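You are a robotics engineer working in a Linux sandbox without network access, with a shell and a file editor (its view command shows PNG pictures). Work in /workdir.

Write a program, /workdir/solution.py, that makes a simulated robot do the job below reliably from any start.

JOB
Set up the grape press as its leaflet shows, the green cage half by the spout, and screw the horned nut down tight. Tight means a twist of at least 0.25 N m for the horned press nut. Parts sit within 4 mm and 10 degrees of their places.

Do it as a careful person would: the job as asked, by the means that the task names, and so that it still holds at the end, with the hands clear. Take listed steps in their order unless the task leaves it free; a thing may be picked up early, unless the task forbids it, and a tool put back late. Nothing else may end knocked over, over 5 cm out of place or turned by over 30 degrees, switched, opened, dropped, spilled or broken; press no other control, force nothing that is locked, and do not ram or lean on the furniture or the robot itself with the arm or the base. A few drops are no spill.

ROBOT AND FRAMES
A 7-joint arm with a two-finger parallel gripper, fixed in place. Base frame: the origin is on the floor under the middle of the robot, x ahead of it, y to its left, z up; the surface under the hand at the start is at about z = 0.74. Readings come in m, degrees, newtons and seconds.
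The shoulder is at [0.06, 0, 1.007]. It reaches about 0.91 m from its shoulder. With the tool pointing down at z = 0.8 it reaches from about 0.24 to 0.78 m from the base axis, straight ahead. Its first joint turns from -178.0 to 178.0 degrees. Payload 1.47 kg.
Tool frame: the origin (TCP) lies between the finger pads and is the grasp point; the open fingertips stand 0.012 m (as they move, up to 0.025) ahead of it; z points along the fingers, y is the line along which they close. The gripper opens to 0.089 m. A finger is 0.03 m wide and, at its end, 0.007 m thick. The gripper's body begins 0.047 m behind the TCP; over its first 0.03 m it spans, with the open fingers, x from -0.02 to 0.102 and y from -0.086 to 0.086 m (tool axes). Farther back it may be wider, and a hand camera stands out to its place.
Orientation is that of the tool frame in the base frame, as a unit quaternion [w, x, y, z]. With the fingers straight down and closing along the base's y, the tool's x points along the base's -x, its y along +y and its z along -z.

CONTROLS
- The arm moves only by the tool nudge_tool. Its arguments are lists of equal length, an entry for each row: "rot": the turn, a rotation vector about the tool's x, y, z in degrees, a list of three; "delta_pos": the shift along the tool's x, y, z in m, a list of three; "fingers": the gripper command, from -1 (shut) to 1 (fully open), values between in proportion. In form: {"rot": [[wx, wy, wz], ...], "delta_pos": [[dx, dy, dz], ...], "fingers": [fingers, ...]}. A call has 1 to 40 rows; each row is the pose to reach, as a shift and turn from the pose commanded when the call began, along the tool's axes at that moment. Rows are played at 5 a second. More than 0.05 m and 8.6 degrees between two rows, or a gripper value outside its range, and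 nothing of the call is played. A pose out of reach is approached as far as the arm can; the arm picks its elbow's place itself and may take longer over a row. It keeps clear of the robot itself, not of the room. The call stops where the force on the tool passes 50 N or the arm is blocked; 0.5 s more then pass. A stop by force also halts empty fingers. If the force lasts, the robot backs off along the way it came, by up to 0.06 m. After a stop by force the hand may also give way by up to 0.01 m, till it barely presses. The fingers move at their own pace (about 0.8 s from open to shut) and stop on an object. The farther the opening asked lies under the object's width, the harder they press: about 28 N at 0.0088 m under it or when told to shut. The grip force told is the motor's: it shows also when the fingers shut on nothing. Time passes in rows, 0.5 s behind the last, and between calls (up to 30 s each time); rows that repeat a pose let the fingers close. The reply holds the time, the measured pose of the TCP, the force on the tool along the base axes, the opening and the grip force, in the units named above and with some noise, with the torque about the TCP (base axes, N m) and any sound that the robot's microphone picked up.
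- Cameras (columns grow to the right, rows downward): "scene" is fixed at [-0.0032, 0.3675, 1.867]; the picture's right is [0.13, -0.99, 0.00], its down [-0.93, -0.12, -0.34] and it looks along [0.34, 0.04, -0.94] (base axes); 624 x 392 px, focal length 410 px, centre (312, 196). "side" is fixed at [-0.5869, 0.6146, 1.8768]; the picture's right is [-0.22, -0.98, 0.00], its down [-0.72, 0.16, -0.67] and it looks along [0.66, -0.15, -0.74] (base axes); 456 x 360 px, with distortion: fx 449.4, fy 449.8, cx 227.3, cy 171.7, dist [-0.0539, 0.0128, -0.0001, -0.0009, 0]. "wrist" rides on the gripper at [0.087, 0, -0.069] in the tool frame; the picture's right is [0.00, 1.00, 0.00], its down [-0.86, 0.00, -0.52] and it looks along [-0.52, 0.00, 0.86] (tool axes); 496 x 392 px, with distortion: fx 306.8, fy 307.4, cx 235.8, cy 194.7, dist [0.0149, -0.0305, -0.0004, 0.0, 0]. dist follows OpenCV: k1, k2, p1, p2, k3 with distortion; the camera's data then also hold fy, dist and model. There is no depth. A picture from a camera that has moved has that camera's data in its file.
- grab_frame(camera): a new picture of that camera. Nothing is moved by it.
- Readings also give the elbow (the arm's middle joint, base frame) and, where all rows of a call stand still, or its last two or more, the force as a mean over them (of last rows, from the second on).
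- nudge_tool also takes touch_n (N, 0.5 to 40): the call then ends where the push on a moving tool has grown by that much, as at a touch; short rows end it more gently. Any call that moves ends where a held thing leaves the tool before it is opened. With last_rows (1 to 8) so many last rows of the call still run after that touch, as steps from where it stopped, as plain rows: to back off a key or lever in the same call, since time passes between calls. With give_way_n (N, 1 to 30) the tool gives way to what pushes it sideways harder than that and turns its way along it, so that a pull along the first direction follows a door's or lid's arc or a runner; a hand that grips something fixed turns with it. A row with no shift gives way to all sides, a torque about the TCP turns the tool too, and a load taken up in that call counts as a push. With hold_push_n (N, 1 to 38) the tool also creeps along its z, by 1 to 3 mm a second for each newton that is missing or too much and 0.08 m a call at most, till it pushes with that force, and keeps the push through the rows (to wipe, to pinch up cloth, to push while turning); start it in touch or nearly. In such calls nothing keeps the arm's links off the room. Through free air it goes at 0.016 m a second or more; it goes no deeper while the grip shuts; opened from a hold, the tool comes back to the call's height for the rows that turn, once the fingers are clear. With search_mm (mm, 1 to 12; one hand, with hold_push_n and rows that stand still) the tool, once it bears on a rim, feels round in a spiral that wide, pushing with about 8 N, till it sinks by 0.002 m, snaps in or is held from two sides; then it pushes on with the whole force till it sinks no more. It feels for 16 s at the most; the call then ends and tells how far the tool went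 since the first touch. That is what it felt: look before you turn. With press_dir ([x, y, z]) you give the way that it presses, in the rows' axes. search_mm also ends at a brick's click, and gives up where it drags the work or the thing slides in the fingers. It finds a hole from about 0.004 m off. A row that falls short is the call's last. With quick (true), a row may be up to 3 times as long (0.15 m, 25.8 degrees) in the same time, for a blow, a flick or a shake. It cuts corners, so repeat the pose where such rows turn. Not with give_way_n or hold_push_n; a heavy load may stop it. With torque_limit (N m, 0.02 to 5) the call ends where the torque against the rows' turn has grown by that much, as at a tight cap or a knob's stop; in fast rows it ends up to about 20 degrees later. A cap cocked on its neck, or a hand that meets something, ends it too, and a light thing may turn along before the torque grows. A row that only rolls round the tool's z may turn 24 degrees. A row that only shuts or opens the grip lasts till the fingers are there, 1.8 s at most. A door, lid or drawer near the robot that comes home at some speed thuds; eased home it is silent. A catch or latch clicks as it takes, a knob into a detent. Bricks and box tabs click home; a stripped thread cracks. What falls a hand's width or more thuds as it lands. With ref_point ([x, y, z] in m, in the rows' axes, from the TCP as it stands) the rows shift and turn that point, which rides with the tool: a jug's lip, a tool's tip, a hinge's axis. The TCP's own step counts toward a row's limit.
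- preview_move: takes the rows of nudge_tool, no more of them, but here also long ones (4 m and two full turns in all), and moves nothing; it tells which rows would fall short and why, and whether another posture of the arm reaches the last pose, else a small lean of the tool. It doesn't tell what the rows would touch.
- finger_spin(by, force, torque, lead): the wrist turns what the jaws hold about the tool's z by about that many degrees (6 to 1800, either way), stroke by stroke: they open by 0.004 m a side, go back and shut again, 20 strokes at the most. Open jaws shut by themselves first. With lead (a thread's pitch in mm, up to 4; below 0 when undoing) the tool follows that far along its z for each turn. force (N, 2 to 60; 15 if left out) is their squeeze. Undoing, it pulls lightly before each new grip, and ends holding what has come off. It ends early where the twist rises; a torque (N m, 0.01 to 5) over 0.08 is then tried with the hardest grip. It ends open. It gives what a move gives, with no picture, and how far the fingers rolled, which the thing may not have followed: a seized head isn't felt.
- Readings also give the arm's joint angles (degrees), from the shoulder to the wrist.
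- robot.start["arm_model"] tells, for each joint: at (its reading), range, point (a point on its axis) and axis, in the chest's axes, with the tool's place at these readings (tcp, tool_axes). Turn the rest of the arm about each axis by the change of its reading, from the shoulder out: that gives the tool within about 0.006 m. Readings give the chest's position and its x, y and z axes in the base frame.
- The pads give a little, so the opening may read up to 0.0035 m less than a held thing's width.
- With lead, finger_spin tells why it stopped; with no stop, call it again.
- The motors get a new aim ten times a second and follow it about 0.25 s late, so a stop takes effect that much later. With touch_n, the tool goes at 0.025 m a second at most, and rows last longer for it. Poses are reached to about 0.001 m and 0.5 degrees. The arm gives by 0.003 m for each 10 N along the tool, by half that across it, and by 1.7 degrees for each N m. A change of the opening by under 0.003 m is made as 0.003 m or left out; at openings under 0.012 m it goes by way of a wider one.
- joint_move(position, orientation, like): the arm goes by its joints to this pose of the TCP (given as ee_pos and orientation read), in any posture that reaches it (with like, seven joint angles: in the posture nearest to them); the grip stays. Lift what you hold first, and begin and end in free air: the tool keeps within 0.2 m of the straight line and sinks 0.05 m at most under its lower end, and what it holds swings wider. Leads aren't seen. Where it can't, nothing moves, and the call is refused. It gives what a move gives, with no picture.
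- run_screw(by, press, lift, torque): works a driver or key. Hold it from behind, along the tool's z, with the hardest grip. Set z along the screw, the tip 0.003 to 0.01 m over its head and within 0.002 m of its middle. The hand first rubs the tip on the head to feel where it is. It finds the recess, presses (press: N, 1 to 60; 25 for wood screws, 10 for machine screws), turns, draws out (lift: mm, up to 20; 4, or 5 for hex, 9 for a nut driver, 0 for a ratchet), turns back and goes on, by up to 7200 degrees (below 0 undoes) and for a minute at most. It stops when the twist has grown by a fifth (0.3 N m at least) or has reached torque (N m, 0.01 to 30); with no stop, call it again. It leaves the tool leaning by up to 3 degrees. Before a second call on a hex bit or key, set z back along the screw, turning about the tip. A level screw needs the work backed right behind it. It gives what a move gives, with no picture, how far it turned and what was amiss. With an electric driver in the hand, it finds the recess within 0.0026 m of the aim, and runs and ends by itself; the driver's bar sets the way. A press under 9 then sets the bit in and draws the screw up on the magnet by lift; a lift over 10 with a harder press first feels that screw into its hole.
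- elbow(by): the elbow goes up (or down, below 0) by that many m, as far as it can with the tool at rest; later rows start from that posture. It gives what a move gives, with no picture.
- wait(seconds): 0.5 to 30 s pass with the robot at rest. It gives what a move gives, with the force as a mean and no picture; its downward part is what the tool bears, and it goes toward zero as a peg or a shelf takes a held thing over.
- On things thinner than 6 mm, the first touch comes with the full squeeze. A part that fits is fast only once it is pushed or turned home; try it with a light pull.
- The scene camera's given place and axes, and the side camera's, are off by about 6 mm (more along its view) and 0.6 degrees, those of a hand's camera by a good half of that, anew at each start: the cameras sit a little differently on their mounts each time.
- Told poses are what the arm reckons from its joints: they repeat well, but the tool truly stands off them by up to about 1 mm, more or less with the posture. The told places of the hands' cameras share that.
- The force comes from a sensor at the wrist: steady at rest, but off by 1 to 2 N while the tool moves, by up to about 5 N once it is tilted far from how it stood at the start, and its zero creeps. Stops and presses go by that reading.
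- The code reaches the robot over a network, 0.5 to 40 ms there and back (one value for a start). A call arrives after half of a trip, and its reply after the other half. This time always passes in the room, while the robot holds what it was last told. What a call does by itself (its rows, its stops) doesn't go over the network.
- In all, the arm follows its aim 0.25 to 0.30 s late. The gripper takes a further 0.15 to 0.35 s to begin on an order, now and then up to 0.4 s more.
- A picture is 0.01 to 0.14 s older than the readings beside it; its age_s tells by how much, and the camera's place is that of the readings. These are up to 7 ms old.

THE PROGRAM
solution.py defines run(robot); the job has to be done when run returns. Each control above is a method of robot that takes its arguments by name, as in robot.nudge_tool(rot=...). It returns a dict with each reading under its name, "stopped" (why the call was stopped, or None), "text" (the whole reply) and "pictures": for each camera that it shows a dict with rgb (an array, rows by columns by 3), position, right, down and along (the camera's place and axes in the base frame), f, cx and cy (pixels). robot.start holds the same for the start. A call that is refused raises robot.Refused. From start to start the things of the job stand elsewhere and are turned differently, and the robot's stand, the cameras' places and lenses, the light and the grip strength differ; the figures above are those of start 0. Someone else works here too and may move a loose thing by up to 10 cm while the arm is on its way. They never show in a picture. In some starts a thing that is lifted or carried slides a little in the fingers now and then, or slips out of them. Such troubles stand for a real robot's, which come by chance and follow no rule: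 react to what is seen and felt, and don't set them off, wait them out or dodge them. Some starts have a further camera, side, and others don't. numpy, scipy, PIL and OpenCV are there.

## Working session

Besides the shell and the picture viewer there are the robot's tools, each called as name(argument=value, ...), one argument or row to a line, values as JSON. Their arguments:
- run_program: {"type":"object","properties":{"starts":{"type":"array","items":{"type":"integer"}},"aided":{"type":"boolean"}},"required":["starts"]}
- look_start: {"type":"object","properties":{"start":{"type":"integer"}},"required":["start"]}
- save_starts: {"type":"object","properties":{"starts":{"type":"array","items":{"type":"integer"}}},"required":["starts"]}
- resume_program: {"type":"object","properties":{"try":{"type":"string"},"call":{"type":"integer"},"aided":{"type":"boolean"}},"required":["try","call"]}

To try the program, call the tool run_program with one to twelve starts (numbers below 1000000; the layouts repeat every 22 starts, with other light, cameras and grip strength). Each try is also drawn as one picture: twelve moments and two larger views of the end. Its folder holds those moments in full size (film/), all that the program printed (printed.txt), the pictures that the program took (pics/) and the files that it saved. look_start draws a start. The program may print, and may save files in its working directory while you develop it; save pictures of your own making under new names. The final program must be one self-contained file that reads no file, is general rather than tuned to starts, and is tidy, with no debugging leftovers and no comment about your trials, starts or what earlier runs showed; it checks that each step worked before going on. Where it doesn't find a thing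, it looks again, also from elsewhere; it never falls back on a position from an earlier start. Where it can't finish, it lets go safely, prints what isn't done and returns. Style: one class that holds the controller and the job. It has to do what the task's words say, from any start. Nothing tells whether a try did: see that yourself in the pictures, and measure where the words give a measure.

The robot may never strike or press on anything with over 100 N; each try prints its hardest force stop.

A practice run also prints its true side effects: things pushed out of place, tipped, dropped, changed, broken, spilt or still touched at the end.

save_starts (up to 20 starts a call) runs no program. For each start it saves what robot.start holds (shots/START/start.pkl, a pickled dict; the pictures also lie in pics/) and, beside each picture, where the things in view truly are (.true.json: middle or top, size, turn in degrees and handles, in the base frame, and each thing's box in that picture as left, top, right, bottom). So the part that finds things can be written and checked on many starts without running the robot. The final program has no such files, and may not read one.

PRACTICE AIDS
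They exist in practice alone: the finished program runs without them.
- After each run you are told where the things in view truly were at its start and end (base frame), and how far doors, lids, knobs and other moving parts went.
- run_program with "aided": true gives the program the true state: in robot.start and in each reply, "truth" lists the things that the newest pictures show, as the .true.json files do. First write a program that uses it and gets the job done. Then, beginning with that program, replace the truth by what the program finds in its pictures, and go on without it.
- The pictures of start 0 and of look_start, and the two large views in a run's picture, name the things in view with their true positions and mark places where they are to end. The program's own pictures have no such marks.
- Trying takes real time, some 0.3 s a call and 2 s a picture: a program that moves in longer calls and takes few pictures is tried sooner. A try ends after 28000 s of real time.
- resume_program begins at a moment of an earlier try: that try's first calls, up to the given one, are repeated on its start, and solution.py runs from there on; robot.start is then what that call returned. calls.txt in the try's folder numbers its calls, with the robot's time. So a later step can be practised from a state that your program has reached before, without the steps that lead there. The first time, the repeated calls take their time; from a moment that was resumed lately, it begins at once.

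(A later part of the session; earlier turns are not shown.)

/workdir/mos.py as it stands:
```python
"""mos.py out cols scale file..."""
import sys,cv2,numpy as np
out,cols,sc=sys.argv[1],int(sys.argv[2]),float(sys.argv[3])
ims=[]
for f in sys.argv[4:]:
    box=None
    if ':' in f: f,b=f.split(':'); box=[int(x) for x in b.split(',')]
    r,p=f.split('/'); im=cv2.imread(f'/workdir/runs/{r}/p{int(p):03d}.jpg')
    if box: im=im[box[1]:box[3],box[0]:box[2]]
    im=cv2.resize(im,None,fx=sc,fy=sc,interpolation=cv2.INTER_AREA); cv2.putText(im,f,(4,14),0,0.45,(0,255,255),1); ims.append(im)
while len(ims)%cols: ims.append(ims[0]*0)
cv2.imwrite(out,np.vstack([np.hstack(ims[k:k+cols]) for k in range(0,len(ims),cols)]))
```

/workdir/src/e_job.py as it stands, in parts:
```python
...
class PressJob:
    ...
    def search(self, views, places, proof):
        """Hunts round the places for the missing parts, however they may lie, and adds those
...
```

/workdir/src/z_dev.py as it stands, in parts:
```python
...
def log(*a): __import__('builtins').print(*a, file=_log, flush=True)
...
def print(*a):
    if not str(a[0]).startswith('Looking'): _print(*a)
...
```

```bash
cd /workdir && cat src/c_find.py
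```

```text
# ---------------------------------------------------------------- finding parts

def kind(count, colour, face, period, proof, foot=0):
    """count: how many there are; face: the height of the face that shows from above;
    period: the turn after which it looks the same (0 if round); proof: the least sum of
    likeness and edge support that counts as found; foot: its height over the table."""
    return Bag(count=count, colour=colour, face=face, period=period, proof=proof, foot=foot)


KINDS = dict(press=kind(1, "red", 46, 360, 1.9), green=kind(1, "wood", 82, 360, 1.3),
             black=kind(1, "wood", 82, 360, 1.3), board=kind(2, "wood", 14, 360, 1.75),
             block=kind(6, "wood", 24, 180, 2.05), rack=kind(1, "wood", 30, 180, 2.0),
             plate=kind(1, "red", 13, 180, 1.7), nut=kind(1, "dark", 22, 180, 1.5),
             strainer=kind(1, "shiny", 39, 180, 1.8, foot=16), pin=kind(2, "shiny", 77, 0, 1.8),
             ring=kind(1, "shiny", 9, 0, 1.9), sleeve=kind(1, "hollow", 60, 0, 1.7))
RACKED = ("pin", "strainer")
CELL = 2 * MM


def colour_map(view, name):
    """How well each pixel has the named colour (0 to 1), judged against the table's own."""
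    r, g, b = np.log(view.rgb + 8).transpose(2, 0, 1)
    layers = np.array([r - b, r - 2 * g + b, (r + g + b) / 3])
    upper = layers[:, :len(r) * 5 // 8].reshape(3, -1)
    table = np.median(upper[:, upper[0] <= np.percentile(upper[0], 35)], axis=1)
    warm, red, light = layers - table[:, None, None]

    def ramp(values, low, high):
        return np.clip((values - low) / (high - low), 0, 1)

    return dict(red=lambda: ramp(red, 0.2, 0.35),
                wood=lambda: ramp(warm, 0.3, 0.5) * ramp(red, 0.42, 0.27),
                green=lambda: ramp(red, -0.15, -0.3) * ramp(light, 0.2, 0),
                shiny=lambda: np.maximum(ramp(red, -0.2, -0.33), ramp(light, 0.25, 0.42)),
                glint=lambda: ramp(cv2.morphologyEx(light, cv2.MORPH_TOPHAT, np.ones((13, 13))), 0.1, 0.3)
                * ramp(warm, 0.6, 0.45),
                dark=lambda: ramp(light, -0.15, -0.4) * ramp(warm, 0.6, 0.4),
                white=lambda: ramp(light, 0.1, 0.25) * ramp(abs(warm - 0.34), 0.16, 0.1),
                hollow=lambda: ramp(light, -0.5, -1.0))[name]().astype(np.float32)


def mosaic(views, colour, height):
    """Lays the views flat on a level plane. The layers are the colour and the edges' direction."""
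    feet = [view.pose[:3, 3] + view.pose[:3, 2] * (height - view.pose[2, 3]) / view.pose[2, 2]
            for view in views]
    extent = [min(0.9, 0.85 * norm(foot - view.pose[:3, 3])) for foot, view in zip(feet, views)]
    low = np.min([foot[:2] - e for foot, e in zip(feet, extent)], axis=0)
    high = np.max([foot[:2] + e for foot, e in zip(feet, extent)], axis=0)
    total = np.zeros((*((high - low) / CELL + 2).astype(int), 4), np.float32)
    for view, foot, e in zip(views, feet, extent):
        (i, j), n = ((foot[:2] - e - low) / CELL).astype(int), int(2 * e / CELL)
        grid = np.stack(np.mgrid[i:i + n, j:j + n], axis=2).reshape(-1, 2) * CELL + low
        points = apply(inv(view.pose), np.c_[grid, np.full(len(grid), height)])
        pixels = project(view, points).reshape(n, n, 2)
        steepness = (view.pose[2, 3] - height) / norm(points, axis=1)
        weight = (in_sight(view, points) * steepness ** 6).reshape(n, n, 1)
        dx, dy = np.gradient(sample(view.tone, pixels), axis=(0, 1))
        energy = (dx * dx + dy * dy).sum(2) + 30
        layers = [sample(colour_map(view, colour), pixels), (dx * dx - dy * dy).sum(2) / energy,
                  2 * (dx * dy).sum(2) / energy, np.ones((n, n))]
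        total[i:i + n, j:j + n] += np.dstack(layers) * weight
    return total[..., :3] / (total[..., 3:] + 0.002), low


@lru_cache(maxsize=None)
def template(name, yaw):
    """What the mosaic looks like round a part that stands at this yaw."""
    model, face, turn = SHAPES[name], KINDS[name].face * MM, frame(yaw=yaw)
    half = int(norm(model.points[:, :2], axis=1).max() / CELL) + 6
    inside = np.zeros((2 * half + 1, 2 * half + 1), np.uint8)
    for body in model.bodies:
        if -0.012 < body.points[:, 2].max() - face < 0.018:
            rim = apply(turn, body.points)[:, 1::-1] / CELL + half
            cv2.fillConvexPoly(inside, cv2.convexHull((rim * 16).astype(np.int32)), 1, shift=4)
    core = cv2.erode(inside, np.ones((2, 2) if name == "nut" else (3, 3), np.uint8))
    around = cv2.dilate(inside, np.ones((9, 9), np.uint8)) - cv2.dilate(inside, np.ones((3, 3), np.uint8))
    layers = np.zeros((*inside.shape, 3), np.float32)
    layers[..., 0] = core / core.sum() - 0.7 * around / around.sum()
    above = frame(z=-5000) @ turn
    points, along = outline(model.edges, above)
    keep = (abs(points[:, 2] + 5 - face) < 0.0095) & (abs(along[:, 2]) < 0.5)
    keep[keep] = ~hidden(points[keep], model, above)
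    angle = 2 * np.arctan2(along[keep, 1], along[keep, 0])
    i, j = (points[keep, :2] / CELL + half).round().astype(int).T
    np.add.at(layers[..., 1:], (i, j), -np.c_[np.cos(angle), np.sin(angle)] / keep.sum())
    return layers


def candidates(name, views, table, most):
    """The places where the views look most like this part, as (score, pose), the best first."""
    part = KINDS[name]
    layers, low = mosaic(views, part.colour, table + (part.foot + part.face) * MM)
    yaws = np.arange(0, part.period, 5) if part.period else [0]
    half = len(template(name, 0)) // 2
    layers = np.pad(layers, ((half, half), (half, half), (0, 0)))
    best, turned = -np.inf, 0
    for yaw in yaws:
        score = cv2.matchTemplate(layers, template(name, yaw), cv2.TM_CCORR)
        best, turned = np.maximum(best, score), np.where(score > best, yaw, turned)
    found = []
    for _ in range(most):
        i, j = np.unravel_index(best.argmax(), best.shape)
        x, y = (low + np.array([i, j]) * CELL) / MM
        found.append((float(best[i, j]), frame(x, y, table / MM + part.foot, turned[i, j])))
        best[max(0, i - 8):i + 9, max(0, j - 8):j + 9] = -1
    return found


def looks(name, pose, distance=0.3):
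    """The name of the model that a part, turned like this, looks like from this distance."""
    return "glint" if name == "pin" and abs(pose[2, 2]) < 0.65 and distance > 0.18 else name


def fit_part(name, pose, views, others, spread, reaches=(5, 4, 3, 2, 2)):
    """Refines a part's pose in the views; others are the things that may hide it. The spread
    is that of the shifts and turns along the base axes."""
    backs, origin = [inv(view.pose) for view in views], frame(*pose[:3, 3] / MM)
    turned = inv(origin) @ pose
    model = SHAPES[looks(name, pose, norm((views[0].pose - pose)[:3, 3]))]
    sights = [(view, model, [(o.shape, back @ o.pose) for o in others]) for view, back in zip(views, backs)]
    fit = fit_edges(sights, lambda x: np.array(backs) @ (origin @ twist(x) @ turned), spread, reaches)
    fit.pose = origin @ twist(fit.x) @ turned
    return fit


def fit_held(name, pose, view, others, fit):
    """A better fit than the one given, if that is poor and the part has turned in the fingers."""
    if fit.mean > 0.3:
        return fit
    wide = fit_part(name, pose, [view], others, [3] * 6, (20, 14, 10, 6, 4, 3, 2))
    return wide if wide.mean > fit.mean + 0.15 else fit


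def greenness(pose, views):
    """How green the places are where the green cage half has its lugs."""
    lugs = np.vstack([polar(6, range(0, 360, 45), 65, (0, y)) for y in (96, -96)]) * MM
    values = [[0.0]]
    for view in views:
        points = apply(inv(view.pose) @ pose, lugs)
        colours = sample(colour_map(view, "green"), project(view, points)[None])[0]
        values.append(colours[in_sight(view, points)])
    return np.concatenate(values).mean()


def leaflet_shape(views, press):
    """A body round the white sheet that leans away behind the press, in the press's frame."""
    layers, low = mosaic(views, "white", press[2, 3])
    white = cv2.morphologyEx((layers[..., 0] > 0.6).astype(np.uint8), cv2.MORPH_OPEN, np.ones((3, 3)))
    cells = np.argwhere(white) * CELL + low
    foot = apply(inv(press), np.c_[cells, np.full(len(cells), press[2, 3])]) / MM
    foot = foot[foot[:, 0] < -125]
    if len(foot) < 200:
        return None
    foot = foot[ConvexHull(foot[:, :2]).vertices]
    return shape(solid(np.r_[foot, foot + (-120, 0, 270)]))


# ---------------------------------------------------------------- finding parts that have fallen

RESTS = dict(strainer=(85,), sleeve=(0, 90), board=(0, 150), block=(0, 90), black=(0, 90, -90),
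             green=(0, 90, -90), pin=(86, 180), plate=(0, 180), ring=(0, 90), nut=(0, 180))
TIPS = [np.eye(4)] + [twist(np.r_[0, 0, 0, axis]) for angle in (10, 20, 32, 45, 60)
                      for axis in polar(angle, range(0, 360, 30))]


def traces(name, view, things, blur):
    """What the picture shows that no known thing explains: in two layers the direction of edges,
    as a doubled angle, and in a third the colour of the part that is sought."""
    dy, dx = np.gradient(view.tone, axis=(0, 1))
    energy = (dx * dx + dy * dy).sum(2) + 12
    colour = colour_map(view, "glint" if name == "pin" else KINDS[name].colour)
    if name == "sleeve":    # it takes on the colours round it
        colour[:] = 0.6
    field = np.dstack([(dx * dx - dy * dy).sum(2) / energy, 2 * (dx * dy).sum(2) / energy, colour])
    covers = [(thing.shape, inv(view.pose) @ thing.pose) for thing in things]
    for model, pose in covers:
        for pixel in project(view, outline(visible_edges(view, model, pose, covers), pose)[0]):
            cv2.circle(field, pixel.round().astype(int).tolist(), 2, (0, 0, 0.3), -1)
    white = cv2.dilate((colour_map(view, "white") > 0.3).astype(np.uint8), np.ones((5, 5)))
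    for patch in cv2.findContours(white, cv2.RETR_EXTERNAL, cv2.CHAIN_APPROX_SIMPLE)[0]:
        if cv2.contourArea(patch) > 2500:    # the leaflet, whose drawings could mislead
            cv2.fillConvexPoly(field, cv2.convexHull(patch), (0, 0, 0))
    return cv2.GaussianBlur(np.pad(field[1:-1, 1:-1], ((1, 1), (1, 1), (0, 0))), (0, 0), blur)


@lru_cache(maxsize=None)
def aspect(name, eye):
    """Points and directions of the edges that show from this side of a part."""
    model = SHAPES[name]
    pose = frame(*-(model.middle + 0.33 * unit(np.array(eye))) / MM)
    points, along = outline(model.edges, pose)
    keep = np.flatnonzero(~hidden(points, model, pose) & (norm(np.cross(along, unit(points)), axis=1) > 0.3))
    keep = keep[::len(keep) // 70 + 1]
    return points[keep] - pose[:3, 3], along[keep]


def agreement(name, turn, middles, views, fields):
    """For each view, how well the traces match a part with this orientation and its middle at
    these places."""
    scores, centre, middle = [], middles.mean(0), SHAPES[name].middle
    core = SHAPES[looks(name, turn)].core
    core = core[::len(core) // 20 + 1]
    for view, field in zip(views, fields):
        back = inv(view.pose)
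        eye = (unit((view.pose[:3, 3] - centre) @ turn) * 5).round()
        points, along = aspect(looks(name, turn), tuple(eye))
        points, along, inner = (a @ (back[:3, :3] @ turn).T for a in (points - middle, along, core - middle))
        near, n = points + apply(back, centre), len(points)
        angle = 2 * np.arctan2(*(project(view, near + along * MM) - project(view, near)).T[::-1])
        pixels = project(view, (apply(back, middles)[:, None] + np.r_[points, inner]).reshape(-1, 3))
        found = sample(field, pixels.reshape(len(middles), -1, 2))
        edges = -(found[:, :n, 0] @ np.cos(angle) + found[:, :n, 1] @ np.sin(angle)) / (n + 15)
        scores.append(edges + 0.5 * np.minimum(found[:, n:, 2].mean(1), 0.7) - 0.3)
    return np.array(scores)


def resting_poses(name, views, things, centre, reach=25):
    """Lets the part come to rest in many ways on the table and the things round the centre, and
    gives the poses that match the pictures best."""
    model, cell = SHAPES[name], 3 * MM
    rim = int(norm(model.points - model.middle, axis=1).max() / cell) + 2
    span = np.arange(-2 * reach - rim, 2 * reach + rim + 1) * cell
    grid = np.stack(np.meshgrid(span, span, indexing="ij"), axis=2) + centre[:2]
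    ground = relief(things, centre, 0)(grid)
    windows = np.lib.stride_tricks.sliding_window_view(ground, (4 * reach + 1,) * 2)[..., ::2, ::2]
    places, floor = grid[rim:-rim:2, rim:-rim:2].reshape(-1, 2), windows[rim - 1:rim + 2, rim - 1:rim + 2]
    floors = (np.full(len(places), centre[2]), floor.min((0, 1)).ravel())
    fields = [traces(name, view, things, 2.5) for view in views]
    body, found = thinned(model.points, max(5, rim / 3) * MM) - model.middle, []
    for pitch in RESTS[name]:
        for yaw in range(0, 360 if pitch else KINDS[name].period or 1, 12):
            turns_by = [(tip @ frame(yaw=yaw, pitch=pitch))[:3, :3] for tip in TIPS]
            heights = []
            for turn in turns_by:
                points = body @ turn.T
                i, j = (points[:, :2] / cell).round().astype(int).T + rim
                heights.append((windows[i, j] - points[:, 2, None, None].astype(np.float32)).max(0).ravel())
            tips, depth = np.argmin(heights, 0), -(body @ turns_by[0][2]).min()
            trials = [(turns_by[k], np.c_[places, heights[k]][(tips == k) | (k == 0)]) for k in range(len(TIPS))]
            trials += [(turns_by[0], np.c_[places, z + depth][heights[0] > z + depth + 4 * MM]) for z in floors]
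            for turn, middles in (trial for trial in trials if len(trial[1])):
                scores = agreement(name, turn, middles, views, fields).mean(0)
                found += [(scores[k], turn, middles[k]) for k in np.argsort(-scores)[:4]]
    poses = []
    for score, turn, middle in sorted(found, key=lambda item: -item[0])[:400]:
        pose = np.eye(4)
        pose[:3, :3], pose[:3, 3] = turn, middle - turn @ model.middle
        if all(abs(apply(pose, body[::7]) - apply(other, body[::7])).max() > 12 * MM for other in poses):
            poses.append(pose)
    return poses[:20]


def standard(name, pose):
    """Of the poses in which a part looks the same, the one most upright; if it is round and
    does not stand, with its y level."""
    middle = frame(*SHAPES[name].middle / MM)
    rolls = dict(block=(0, 90, 180, 270), ring=(0, 180), sleeve=(0, 180)).get(name, (0,))
    pose = min((pose @ middle @ frame(roll=roll) @ inv(middle) for roll in rolls), key=tilt)
    if name == "strainer" and pose[2, 0] > 0:
        return pose @ frame(yaw=180)
    return pose if KINDS[name].period else pose @ frame(yaw=heading(-pose[2]))


def lookalikes(name, pose):
    """Poses close by, or turned over, that could be taken for this one."""
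    over = frame(z=2 * dict(board=7, plate=4.5).get(name, SHAPES[name].middle[2] / MM), roll=180)
    aside = [shifted(pose, by) for by in polar(4, range(0, 360, 60))]
    return [pose @ over, pose @ frame(yaw=18), pose @ frame(yaw=-18), *aside]


def hunt(name, views, things, centre, guesses):
    """Fits of a part that may lie anyhow near the centre, which is on the table. Their proof
    tells how sure they are, and the best comes first."""
    views = [view for view in views if in_sight(view, apply(inv(view.pose), [centre]))[0]]
    views = sorted(views, key=lambda view: -unit(centre - view.pose[:3, 3]) @ view.pose[:3, 2])[:5]
    if len(views) < 2:
        return []
    model, fields = SHAPES[name], [traces(name, view, things, 0.8) for view in views]

    def weigh(pose, stages):
        for spread, reaches in stages:
            fit = fit_part(name, pose, views, things, spread, reaches)
            pose = fit.pose = standard(name, fit.pose)
        in_view = min(1, fit.count.sum() / (0.45 * len(model.edges) * len(views)))
        core = apply(pose, model.core[::len(model.core) // 20 + 1])
        buried = np.mean([gap(point[None], things, 0, overhangs=True) < -1 for point in core])
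        sunk = (centre[2] - apply(pose, model.points)[:, 2].min()) / MM
        match = agreement(name, pose[:3, :3], apply(pose, [model.middle]), views, fields)[:, 0]
        spared = dict(board=0.15, plate=0.35).get(name, 0) * (pose[2, 2] < -0.3)    # its faintest edges
        fit.proof = (np.average(match, weights=fit.count + 0.1 * len(model.edges))
                     + (fit.mean - 0.25) * in_view ** 0.5 - spared
                     - max(0, buried - 0.2) - max(0, sunk - 3) / 10)
        return fit

    coarse, fine = ([5, 5, 3, 5, 5, 8], (7, 5, 3)), ([2, 2, 2, 4, 4, 4], (3, 2, 2))
    fits = [weigh(pose, [coarse, fine]) for pose in [*guesses, *resting_poses(name, views, things, centre)]]
    best = -np.inf
    while (fits := sorted(fits, key=lambda fit: -fit.proof))[0].proof > best + 0.02:
        best = fits[0].proof
        fits += [weigh(pose, [fine, fine]) for pose in lookalikes(name, fits[0].pose)]
    return fits
```

```bash
cd /workdir && python3 mos.py v/m.jpg 3 0.5 043_start49/53 043_start49/54 043_start49/55 043_start49/57 043_start49/91 043_start49/93; cat src/d_plan.py; cat t4.py
```

```text
# ---------------------------------------------------------------- the leaflet's steps and the grips

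def step(label, name, x=0.0, y=0.0, z=FLOOR, yaw=0.0, entry=0.0, lobby=(0, 0, 12)):
    """A part's seat in the press's frame. entry: how far above the seat it begins to go in;
    lobby: from where it comes to that point (x leads away from the spindle)."""
    away = heading((x, y)) if x or y else yaw
    return Bag(label=label, name=name, seat=frame(x, y, z, yaw), entry=entry,
               lobby=apply(frame(yaw=away), lobby) + (0, 0, entry))


BOARD_TOP = FLOOR + 14
PLATE_SEAT = BOARD_TOP + 3 * 24
NUT_SEAT = PLATE_SEAT + 29
THREAD_TOP = 163
STEPS = [
    step("strainer in the spout", "strainer", x=118.05, entry=15),
    step("sleeve on the spindle", "sleeve", entry=SPINDLE_TOP - FLOOR),
    step("back board", "board", yaw=180, lobby=(14, 0, 24)),
    step("front board", "board", lobby=(14, 0, 24)),
    *[step(f"block of layer {layer + 1}", "block", *polar(27, side + 90 * layer)[0, :2],
           z=BOARD_TOP + 24 * layer, yaw=90 * layer, lobby=(10, 0, 14))
      for layer in range(3) for side in (90, 270)],
    step("black cage half", "black", yaw=180, lobby=(8, 0, 28)),
    step("green cage half", "green", lobby=(12, 0, 28)),
    step("first pin", "pin", y=96, z=FLOOR + 18.4, entry=46.6),
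    step("second pin", "pin", y=-96, z=FLOOR + 18.4, entry=46.6),
    step("pressure plate", "plate", z=PLATE_SEAT, yaw=90, entry=SPINDLE_TOP - PLATE_SEAT),
    step("thrust ring", "ring", z=PLATE_SEAT + 20, entry=SPINDLE_TOP - PLATE_SEAT - 20),
    step("horned nut", "nut", z=THREAD_TOP, entry=SPINDLE_TOP - THREAD_TOP),
]


def grip(point, width, yaw, depth, lean=0.0, side=0.0, cost=0.0, roll=0.0):
    """A way to hold a part: its point lies between the pads, depth behind their ends and side
    toward the camera. tool and pads are poses in the part's frame; the fingers may close to
    within slack of the width."""
    pads = frame(*point, yaw) @ frame(roll=roll) @ downward(0, 0, 0, 0, lean)
    return Bag(tool=pads @ frame(-side, 0, depth - fingertip(width)), pads=pads, width=width,
               slack=3.5, cost=cost + abs(lean) / 30)


def grips(name):
    """The ways to hold this part with which it can be seated, each with a cost."""
    around, both = range(0, 360, 15), (0, 180)
    if name == "strainer":
        return ([grip((0, 0, 33), 8, yaw + 90, 15) for yaw in both]
                + [grip((-2.5, 0, 36), 33, 180, 3, lean, -12, 4) for lean in (32, 38)])
    if name == "sleeve":
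        return ([grip((0, 0, 50), 24, yaw, 9, lean, -4) for yaw in around for lean in (28, 33)]
                + [grip((0, 0, 50), 24, 180, 8, lean, -9, 4) for lean in (38, 45)])
    if name == "board":
        return [grip((42, 0, 29.5), 17.6, yaw, 13 - abs(lean) / 6, lean, cost=abs(wrap(yaw)) / 90)
                for yaw in around for lean in (8, 16, -10, -20, -30, -38)]
    if name == "block":
        return [grip((*polar(out, yaw)[0, :2], 20), 24, yaw, depth - 4, lean, cost=(19 - depth) / 5)
                for yaw in both for depth in (19, 14, 11, 8)
                for out, lean in ((40, 0), (35, 8), (29, 16), (40, -15), (-40, 0), (0, 0), (0, -20))]
    if name in ("green", "black"):
        return [grip((*polar(76.5, a)[0, :2], 72), 11, a + 90 + yaw, 12, lean, cost=abs(a) / 18)
                for a in (0, 9, -9, 27, -27, 45, -45) for yaw in both
                for lean in (0, -15, 15, -30, 30)]
    if name == "pin":
        return ([grip((0, 0, 71), 16, yaw, 17, side=side) for yaw in around for side in (5, -5)]
                + [grip((0, 0, 71), 16, 180, 4.5, lean, -11, 4) for lean in (40, 47, 54)])
    if name == "plate":
        return [grip((0, 0, 5), 48, yaw, 3.5) for yaw in both]
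    if name == "ring":
        return [grip((0, 0, 5), 36, yaw, 3.5) for yaw in around]
    return [grip((0, 0, 12), 38, yaw, 9.5) for yaw in both]


def rough_grips(name):
    """Ways to hold a part from any side, good enough to move it from where it lies badly."""
    around = range(0, 180, 30)
    pinches = dict(    # point, width, yaw, roll
        strainer=[((-2.5, 0, 26), 34, 0, 0), ((0, 0, 33), 8, 90, 0), ((0, 0, 8), 3, 90, 0)],
        sleeve=[((0, 0, z), 24, yaw, 0) for z in (10, 30, 52) for yaw in around],
        board=([((42, 0, 29.5), 17.6, yaw, 0) for yaw in around]
               + [((8, y, 7), 14, 0, 90) for y in (-40, 40)]),
        block=[((x, 0, 12), width, 0, roll) for x in (0, -22, 22, -42, 42)
               for width, roll in ((24, 0), (24, 90), (32, 45), (32, -45))],
        pin=[((0, 0, 69), 16, yaw, 0) for yaw in (0, 30, -30)] + [((0, 0, 28), 6, 0, 0)],
        plate=[((x, 0, 5), *way) for x in (-32, 32) for way in ((48, 0, 0), (9, 0, 90))] + [((0, 0, 5), 48, 0, 0)],
        ring=[((0, 0, 5), 36, yaw, 0) for yaw in around] + [((-10, 0, 4.5), 9, 0, 90)],
        nut=[((0, 0, 12), 38, yaw, 0) for yaw in (0, 25, -25)] + [((0, 0, 12), 23, 0, 90)],
    ).get(name) or [((*polar(78, a)[0, :2], z), 13, a + 90, 0) for a in range(-81, 82, 18) for z in (20, 62)]
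    ways = []
    for (point, width, yaw, roll), flip, lean in product(pinches, (0, 180), range(-180, 180, 15)):
        for depth, side in product((11, 7, 4.2, 1.8), (0, 11, -11)):
            way = grip(point, width, yaw, depth, lean, side, roll=roll + flip)
            way.cost = (12 / (depth + 2) + abs(side) / 20 + (abs(roll) == 45)
                        + norm(point - SHAPES[name].middle / MM) / 60)
            way.slack = 8
            ways.append(way)
    return ways


# The tilts at which a part may be left on the table, the best first. All other parts are flat
# and fall upright even from a steep tilt.
SET_DOWNS = dict(pin=(86,), strainer=(85,), sleeve=(0, 90), black=(0, 20), green=(0, 20))


def tipped(way, angle):
    """The turn that tilts a part by this angle so that the grip comes more from above."""
    axis = unit(np.cross((0, 0, 1), way.tool[:3, 2]) + way.tool[:3, 1] * 1e-3)
    return twist(np.r_[0, 0, 0, axis * angle])


def too_flat(pose):
    """Whether a tool pose leans too far to work over the table."""
    return pose[2, 2] > -0.45 or abs(pose[2, 1]) > 0.7


def from_above(name, turn, way):
    """Whether a grip comes from above and clears both the table and the part, with the part
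    turned like this on the table."""
    pose, part = turn @ way.tool, Bag(shape=SHAPES[name], pose=turn)
    if too_flat(pose):
        return False
    points = apply(pose, hand_shape(round(way.width + 5)).points)
    return (points[:, 2].min() > apply(turn, part.shape.points)[:, 2].min() + 0.8 * MM
            and gap(points, [part], 1, overhangs=True) > 0.5)


def turns(name):
    """The turns about its own axis that leave a part looking the same."""
    return range(0, 360, KINDS[name].period or 15)


def sits(name, pose, seat, leniency=1.0):
    """Whether a part at this pose is well within the tolerance of its seat."""
    middle = SHAPES[name].middle
    off = (apply(inv(seat) @ pose, middle) - middle) / MM
    period = KINDS[name].period
    turned = wrap(heading((inv(seat) @ pose)[:, 0]), period) if period else 0
    if name == "nut":
        off[2], turned = max(off[2], 0), 0
    return max(norm(off) / 3.3, abs(turned) / 7.5, tilt(inv(seat) @ pose) / 6) < leniency
import pickle,sys,os,time
os.chdir('/tmp')
src=''.join(open(f'/workdir/src/{n}.py').read() for n in ('a_geometry','b_vision','c_find','d_plan','e_job','z_dev'))
exec(src); LAST=99
def log(*a): print(*a)
class R: pass
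def job(run,k):
    global JOB
    r=R(); r.start=pickle.load(open(f'/workdir/shots/{int(run.split("start")[1])%22}/start.pkl','rb'))
    JOB=j=Dev(r); restore(j,open(f'/workdir/runs/{run}/state{k}.pk','rb').read())
    return j
def pics(run,a,b):
    V=[]
    for k in range(a,b+1):
        d=pickle.load(open(f'/workdir/runs/{run}/p{k:03d}.pkl','rb')); v=make_view(d,d['tcp'],d['width']/MM); v.pose=v.tool@d['mount']; V.append(v)
    return V
```

View /workdir/v/m.jpg

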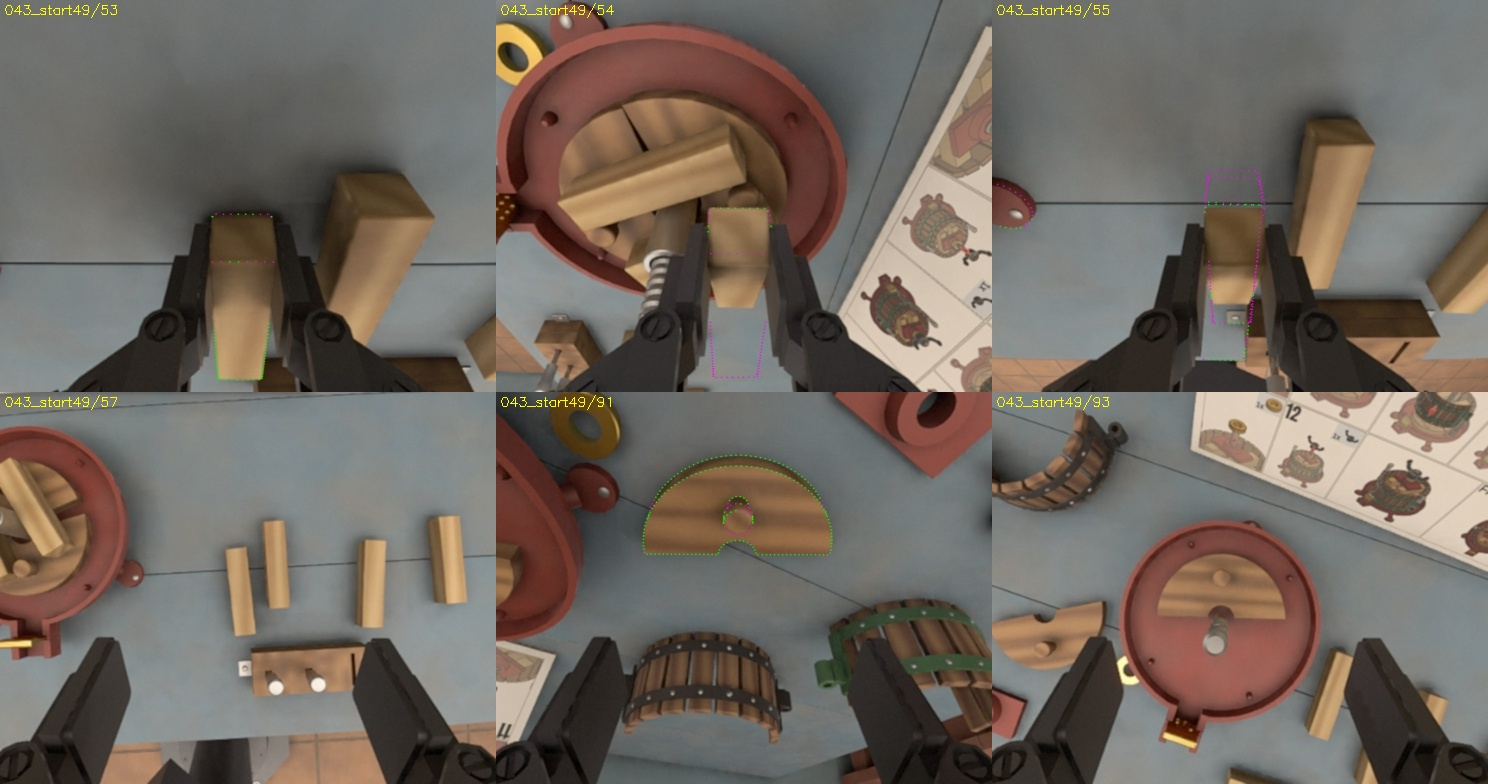

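```bash
cd /workdir && cat > t25.py <<'E'
import glob,re
for d in sorted(glob.glob('/workdir/runs/0[2-4]*_start*')):
    try: L=open(d+'/log.txt').read().split('\n')
    except: continue
    name='';pic=0;last=0;step=''
    for l in L:
        if l.startswith('=== step'): step=l.split()[2]
        if l.startswith('  plan '): name=l.split()[1]; last=0; pads=l[l.find('pads'):l.find('open')]
        if l.startswith('  pic'): pic=l.split()[1]
        m=re.search(r'fits \[ (.*?) \].*inhand \[(.*?)\]',l)
        if m and name in('block','board'):
            v=[float(x) for x in m.group(2).split()]
            n=sum(x*x for x in v[:3])**.5+max(map(abs,v[3:]))
            if n-last>6: print(d.split('/')[-1],step,name,pic,m.group(1),v,pads)
            last=n
        if 'does not show in the fingers' in l and l.startswith('! insp'): print(d.split('/')[-1],step,name,pic,'NOSHOW',pads)
E
python3 t25.py; ls runs | wc -l; grep -c "slipped out" runs/0[34]*/log.txt | awk -F: '{s+=$2>0;n++} END{print s,n}'
```

```text
029_start2 2 board 27 0.28 [2.0, 0.4, 5.7, 0.3, -1.5, -0.0] pads [42.   0.  29.5] [-60.  16.] tcp 43.7 
029_start5 5 block 52 0.74 [0.2, -0.1, 8.4, -0.1, -2.6, 0.1] pads [-40.   0.  20.] [180.   0.] tcp 38.0 
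029_start5 7 block 61 0.56 [-0.0, -0.1, 7.5, 0.1, 1.9, 0.1] pads [35.  0. 20.] [0. 8.] tcp 29.9 
029_start5 10 black 83 NOSHOW pads [76.5  0.  72. ] [90. 30.] tcp 83.2 
029_start5 r black 84 NOSHOW pads [76.5  0.  72. ] [90. 30.] tcp 83.2 
033_start17 6 block 114 0.61 [1.0, 0.0, 13.9, -0.2, 4.2, -0.5] pads [35.  0. 20.] [0. 8.] tcp 29.9 
037_start36 11 green 122 NOSHOW pads [11.97 75.56 72.  ] [171.  45.] tcp 89.7 
037_start36 r green 123 NOSHOW pads [11.97 75.56 72.  ] [171.  45.] tcp 89.7 
041_start22 4 block 47 0.71 [0.1, -0.0, 5.7, 0.1, -3.7, 0.0] pads [-40.   0.  20.] [180.   0.] tcp 38.0 
041_start31 3 board 33 0.41 [5.0, -0.2, 13.1, -0.2, -0.7, -0.4] pads [42.   0.  29.5] [60. 16.] tcp 43.7 
041_start38 8 block 66 0.6 [0.3, 0.1, 14.5, 0.0, 0.7, 0.1] pads [-40.   0.  20.] [180.   0.] tcp 30.0 
042_start45 3 board 33 0.31 [9.3, -1.0, -2.9, 0.6, -1.5, -4.1] pads [42.   0.  29.5] [60. 16.] tcp 43.7 
042_start49 6 block 54 0.55 [1.2, -0.2, 17.0, 0.0, 3.0, -0.2] pads [35.  0. 20.] [0. 8.] tcp 29.9 
043_start49 6 block 54 NOSHOW pads [35.  0. 20.] [0. 8.] tcp 29.9 
043_start49 r block 55 0.28 [6.5, -0.6, 21.4, -0.4, -10.3, 3.0] pads [35.  0. 20.] [0. 8.] tcp 29.9 
104
13 51
```

```bash
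cd /workdir && python3 mos.py v/m.jpg 3 0.5 042_start49/54 042_start49/55 033_start17/114 041_start38/66 029_start5/52 042_start45/33; grep -n "pic 54" -A14 runs/042_start49/log.txt | cut -c1-220
```

```text
207:  pic 54
208-  fits [ 0.55 ] press 0.69 n420 [-0.16  0.29 -0.12  0.    0.    0.  ] inhand [ 1.2 -0.2 17.   0.   3.  -0.2] -> held [-36.9 -1.1 76.4|-90.2 -3.2 0.2]
209-  277 nudge15 t530.3 [-27.5 -39.3 120.6|-90.3 11.3 -179.7] F[-0.6, -0.4, 0.5] w23.9 touch_n=3 STOP stopped in row 12: the force on the tool changed by as much 
210-  pic 55
211-  fits [ 0.59 ] press 0.72 n439 [-0.29  0.21  0.05  0.    0.    0.  ] inhand [ 1.2 -0.2 17.   0.1  2.7 -0.2] -> held [-26.9 -0.1 74.3|-90.2 0.5 0.2]
212-> release
213-  pic 56
214-  refit block 0.74 n114 [ 1.46 -1.74  0.03  0.    0.   -0.33] -> [-26.9 1.9 74.2|-90.5 0.0 0.0]
215-=== step 7 after call 285
216-> fit_in block of layer 2
217-> plan block of layer 2
218-  plan block [53.0 267.1 0.0|-179.1 0.0 0.0] lean 8 app None pads [35.  0. 20.] [0. 8.] tcp 29.9 open 38 cost 4.1 seat [27.0 0.0 74.2|-90.0 0.0 0.0]
219-  (plan took 5.3s cpu)
220-> grasp 
221-  pic 57
```

View /workdir/v/m.jpg

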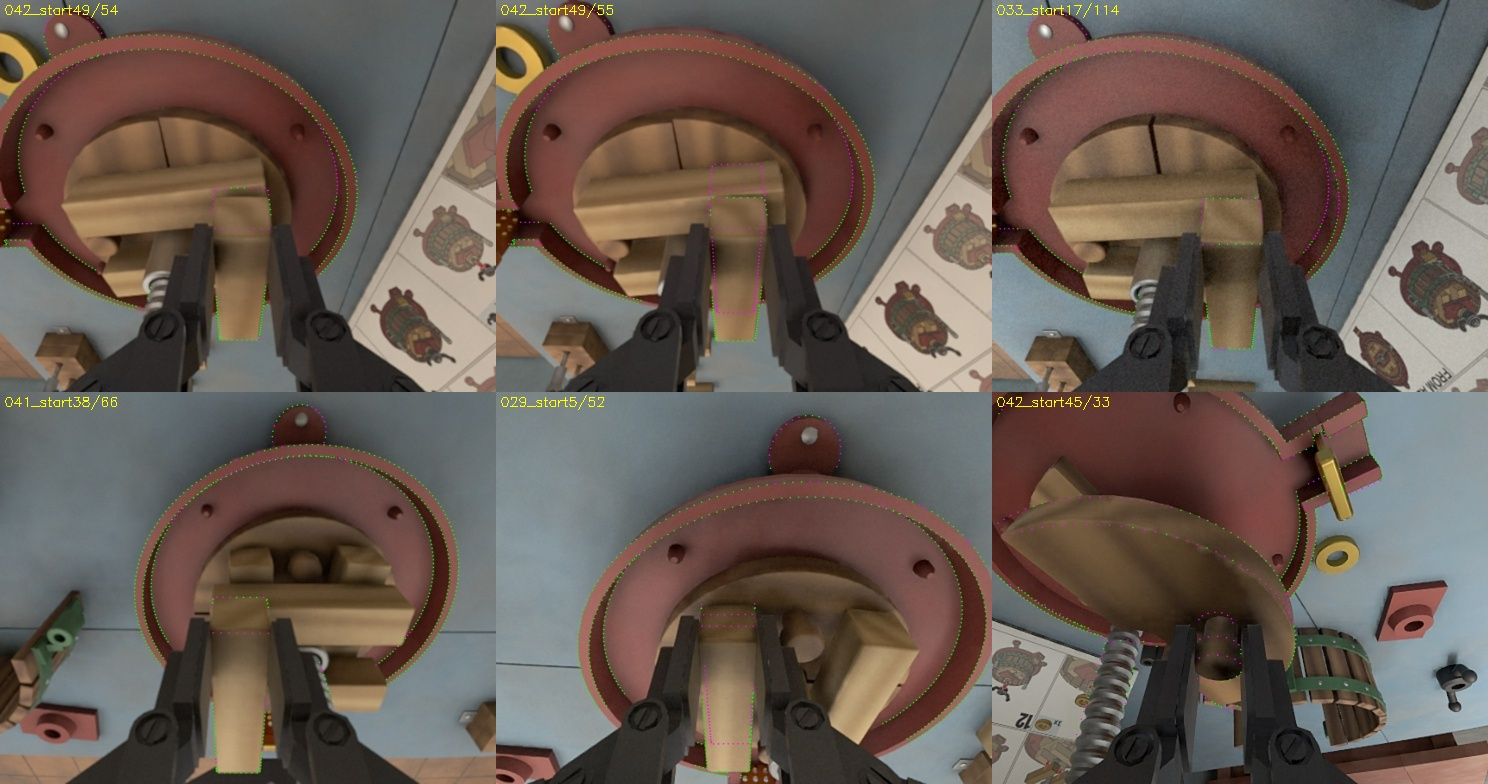

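```bash
cd /workdir && cat src/b_vision.py; ls runs/043_start49 | grep state; grep -n "def rests_on" -A12 src/a_geometry.py;  python3 mos.py v/m.jpg 2 0.8 043_start49/57:0,100,500,600 043_start49/58:250,150,750,650 043_start49/59:250,150,750,650 043_start49/60:250,150,750,650
```

```text
# ---------------------------------------------------------------- pictures

def make_view(picture, tcp=None, opening=None):
    """Prepares a picture; for the wrist camera, the TCP's place and the opening come with it."""
    rgb = cv2.GaussianBlur(picture["rgb"].astype(np.float32), (0, 0), 0.7)
    mix = np.array([[0.3, 0.5, 0.2], [0.8, -0.8, 0], [0.35, 0.35, -0.7]], np.float32)
    pose, tool = np.eye(4), None
    axes = np.c_[picture["right"], picture["down"], picture["along"]]
    pose[:3, :3] = Rotation.from_matrix(axes).as_matrix()
    pose[:3, 3] = picture["position"]
    if tcp is not None:
        tool = pose @ inv(CAMERA)
        tool[:3, 3] = tcp
    return Bag(rgb=rgb, tone=rgb @ mix.T, pose=pose, tool=tool, opening=opening,
               focal=np.array([picture["f"], picture.get("fy", picture["f"])]),
               centre=np.array([picture["cx"], picture["cy"]]),
               dist=picture.get("dist", np.zeros(5)))


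def project(view, points):
    """Pixels of points that are given in the camera's frame."""
    x, y = np.clip(points[:, :2] / np.maximum(points[:, 2:], 0.01), -3, 3).T
    k1, k2, p1, p2, k3 = view.dist
    s = np.minimum(x * x + y * y, 1.5)
    gain = 1 + s * (k1 + s * (k2 + s * k3))
    return np.c_[x * gain + 2 * p1 * x * y + p2 * (s + 2 * x * x),
                 y * gain + 2 * p2 * x * y + p1 * (s + 2 * y * y)] * view.focal + view.centre


def sample(image, pixels):
    pixels = pixels.astype(np.float32)
    return cv2.remap(image, pixels[..., 0], pixels[..., 1], cv2.INTER_LINEAR,
                     borderMode=cv2.BORDER_REPLICATE)


def outline(edges, pose):
    """Points and directions of a model's edges as a camera sees them; pose is in its frame."""
    points, along = apply(pose, edges[:, :3]), edges[:, 3:6] @ pose[:3, :3].T
    return points + edges[:, 6:] * unit(np.cross(along, points)), along


def hidden(points, model, pose, skin=0.4 * MM):
    """Which points lie behind the model; points and pose are in the camera's frame."""
    back = inv(pose)
    eye, points = back[:3, 3], apply(back, points)
    rays, out = unit(points - eye), np.zeros(len(points), bool)
    for body in model.bodies:
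        to_body = body.middle - eye
        i = np.flatnonzero(~out & (to_body @ to_body - (rays @ to_body) ** 2 < body.radius ** 2))
        if len(i):
            near = points[i] @ body.planes[:, :3].T + body.planes[:, 3] + skin
            far = body.planes[:, :3] @ eye + body.planes[:, 3] + skin
            t = near / (near - far + 1e-12)
            enter = np.where(near > 0, np.where(far > 0, 2.0, t), 0.0).max(1)
            leave = np.where((near <= 0) & (far > 0), t, 1.0).min(1)
            out[i] = enter < leave
    return out


def in_sight(view, points, covers=()):
    """Which points (camera frame) show in the picture, past the fingers and (model, pose) covers."""
    pixels, size = project(view, points), np.array(view.rgb.shape[1::-1])
    ok = (points[:, 2] > 0.03) & (pixels > 4).all(1) & (pixels < size - 5).all(1)
    if view.tool is not None:
        fingers = hand_shape(round(view.opening)).fingers
        ok[ok] = ~hidden(points[ok], fingers, inv(view.pose) @ view.tool, -1.2 * MM)
    for model, pose in covers:
        ok[ok] = ~hidden(points[ok], model, pose)
    return ok


def visible_edges(view, model, pose, covers):
    points, along = outline(model.edges, pose)
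    broadside = norm(np.cross(along, unit(points)), axis=1) > 0.15
    return model.edges[broadside & in_sight(view, points, [(model, pose), *covers])]


def search_edges(view, edges, pose, reach):
    """Looks across each model edge, up to reach pixels, for the nearest clear edge of the picture."""
    points, along = outline(edges, pose)
    pixels = project(view, points)
    along = unit(project(view, points + along * 1e-4) - pixels)
    normal = along[:, ::-1] * [1, -1]
    steps = np.arange(-reach - 1.0, reach + 1.1, 0.5)
    across = pixels[:, None] + steps[None, :, None] * normal[:, None]
    tone = sum(sample(view.tone, across + k * along[:, None]) for k in (-1.2, 0, 1.2)) / 3
    slope = norm(tone[:, 2:] - tone[:, :-2], axis=2)
    left, mid, right, steps = slope[:, :-2], slope[:, 1:-1], slope[:, 2:], steps[2:-2]
    clarity = np.where((mid >= left) & (mid > right), mid ** 2 / (mid ** 2 + 25), 0)
    best = (clarity * mid ** 0.25 * np.exp(-1.5 * (steps / reach) ** 2)).argmax(1)
    pick = np.arange(len(pixels)), best
    peak = np.clip((right - left)[pick] / ((2 * mid - left - right)[pick] + 1e-6), -1, 1)
    return pixels, normal, steps[best] + 0.25 * peak, clarity[pick]


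def fit_edges(sights, poses, spread, reaches=(6, 4, 3, 2, 2)):
    """Finds the parameters x for which the models' edges lie on the edges of the pictures.

    sights lists (view, model, covers), poses(x) gives each model's pose in its camera, and
    spread tells how far from zero each parameter is expected. The result holds x and, for each
    sight, the number of edge samples in view and the share of them that the picture supports.
    """
    spread = np.maximum(np.asarray(spread, float), 1e-6)
    x = np.zeros(len(spread))
    support = np.zeros(len(sights))
    for reach in reaches:
        now = poses(x)
        edges = [visible_edges(view, model, pose, covers)
                 for (view, model, covers), pose in zip(sights, now)]
        count = np.array([len(e) for e in edges])
        used = np.flatnonzero(count)
        if count.sum() < 8:
            return Bag(x=x, count=count, support=support * 0, mean=0.0)
        found = [search_edges(sights[i][0], edges[i], now[i], reach) for i in used]
        pixels, normal, offset, clarity = (np.concatenate(a) for a in zip(*found))

        def across(moved):
            parts = [project(sights[i][0], outline(edges[i], moved[i])[0]) for i in used]
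            return ((np.vstack(parts) - pixels) * normal).sum(1)

        slopes = np.array([across(poses(x + d / 100)) * 100 if d.max() > 1e-5 else offset * 0
                           for d in np.diag(spread)]).T
        step = np.zeros(len(x))
        for scale in reach * np.array([1.0, 0.5, 0.3, 0.2, 0.2]):
            weight = clarity / (1 + ((offset - slopes @ step) / scale) ** 2) ** 2
            step = np.linalg.solve((slopes.T * weight) @ slopes + np.eye(len(x)),
                                   slopes.T @ (weight * offset) - x / spread)
        x = x + step * spread
    agree = clarity * (abs(offset - slopes @ step) < 0.9)
    support[used] = [a.mean() for a in np.split(agree, np.cumsum(count[used])[:-1])]
    return Bag(x=x, count=count, support=support, mean=float(agree.mean()))
state1.pk
state6.pk
statec256.pk
statec273.pk
statec303.pk
statec331.pk
statec340.pk
statec357.pk
statec365.pk
statec382.pk
statec410.pk
statec440.pk
statec472.pk
statec482.pk
statec524.pk
statec532.pk
statec549.pk
stater.pk
329:def rests_on(thing, others):
330-    points = apply(thing.pose, thing.shape.points)
331-    under = points[points[:, 2] < apply(thing.pose, thing.shape.middle)[2]] - (0, 0, 3 * MM)
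332-    return gap(under, others, 0, overhangs=True) < -1
333-
334-
335-def relief(things, middle, margin, cell=3 * MM, size=440):
336-    """Gives a function that tells the height of what stands under points, or margin cells from them."""
337-    low = middle[:2] - cell * size / 2
338-    heights = np.full((size, size), middle[2], np.float32)
339-    for thing, body in ((thing, body) for thing in things for body in thing.shape.bodies):
340-        points, mask = apply(thing.pose, body.points), np.zeros((size, size), np.uint8)
341-        rim = ((points[:, :2] - low) / cell)[:, ::-1].round().astype(np.int32)
```

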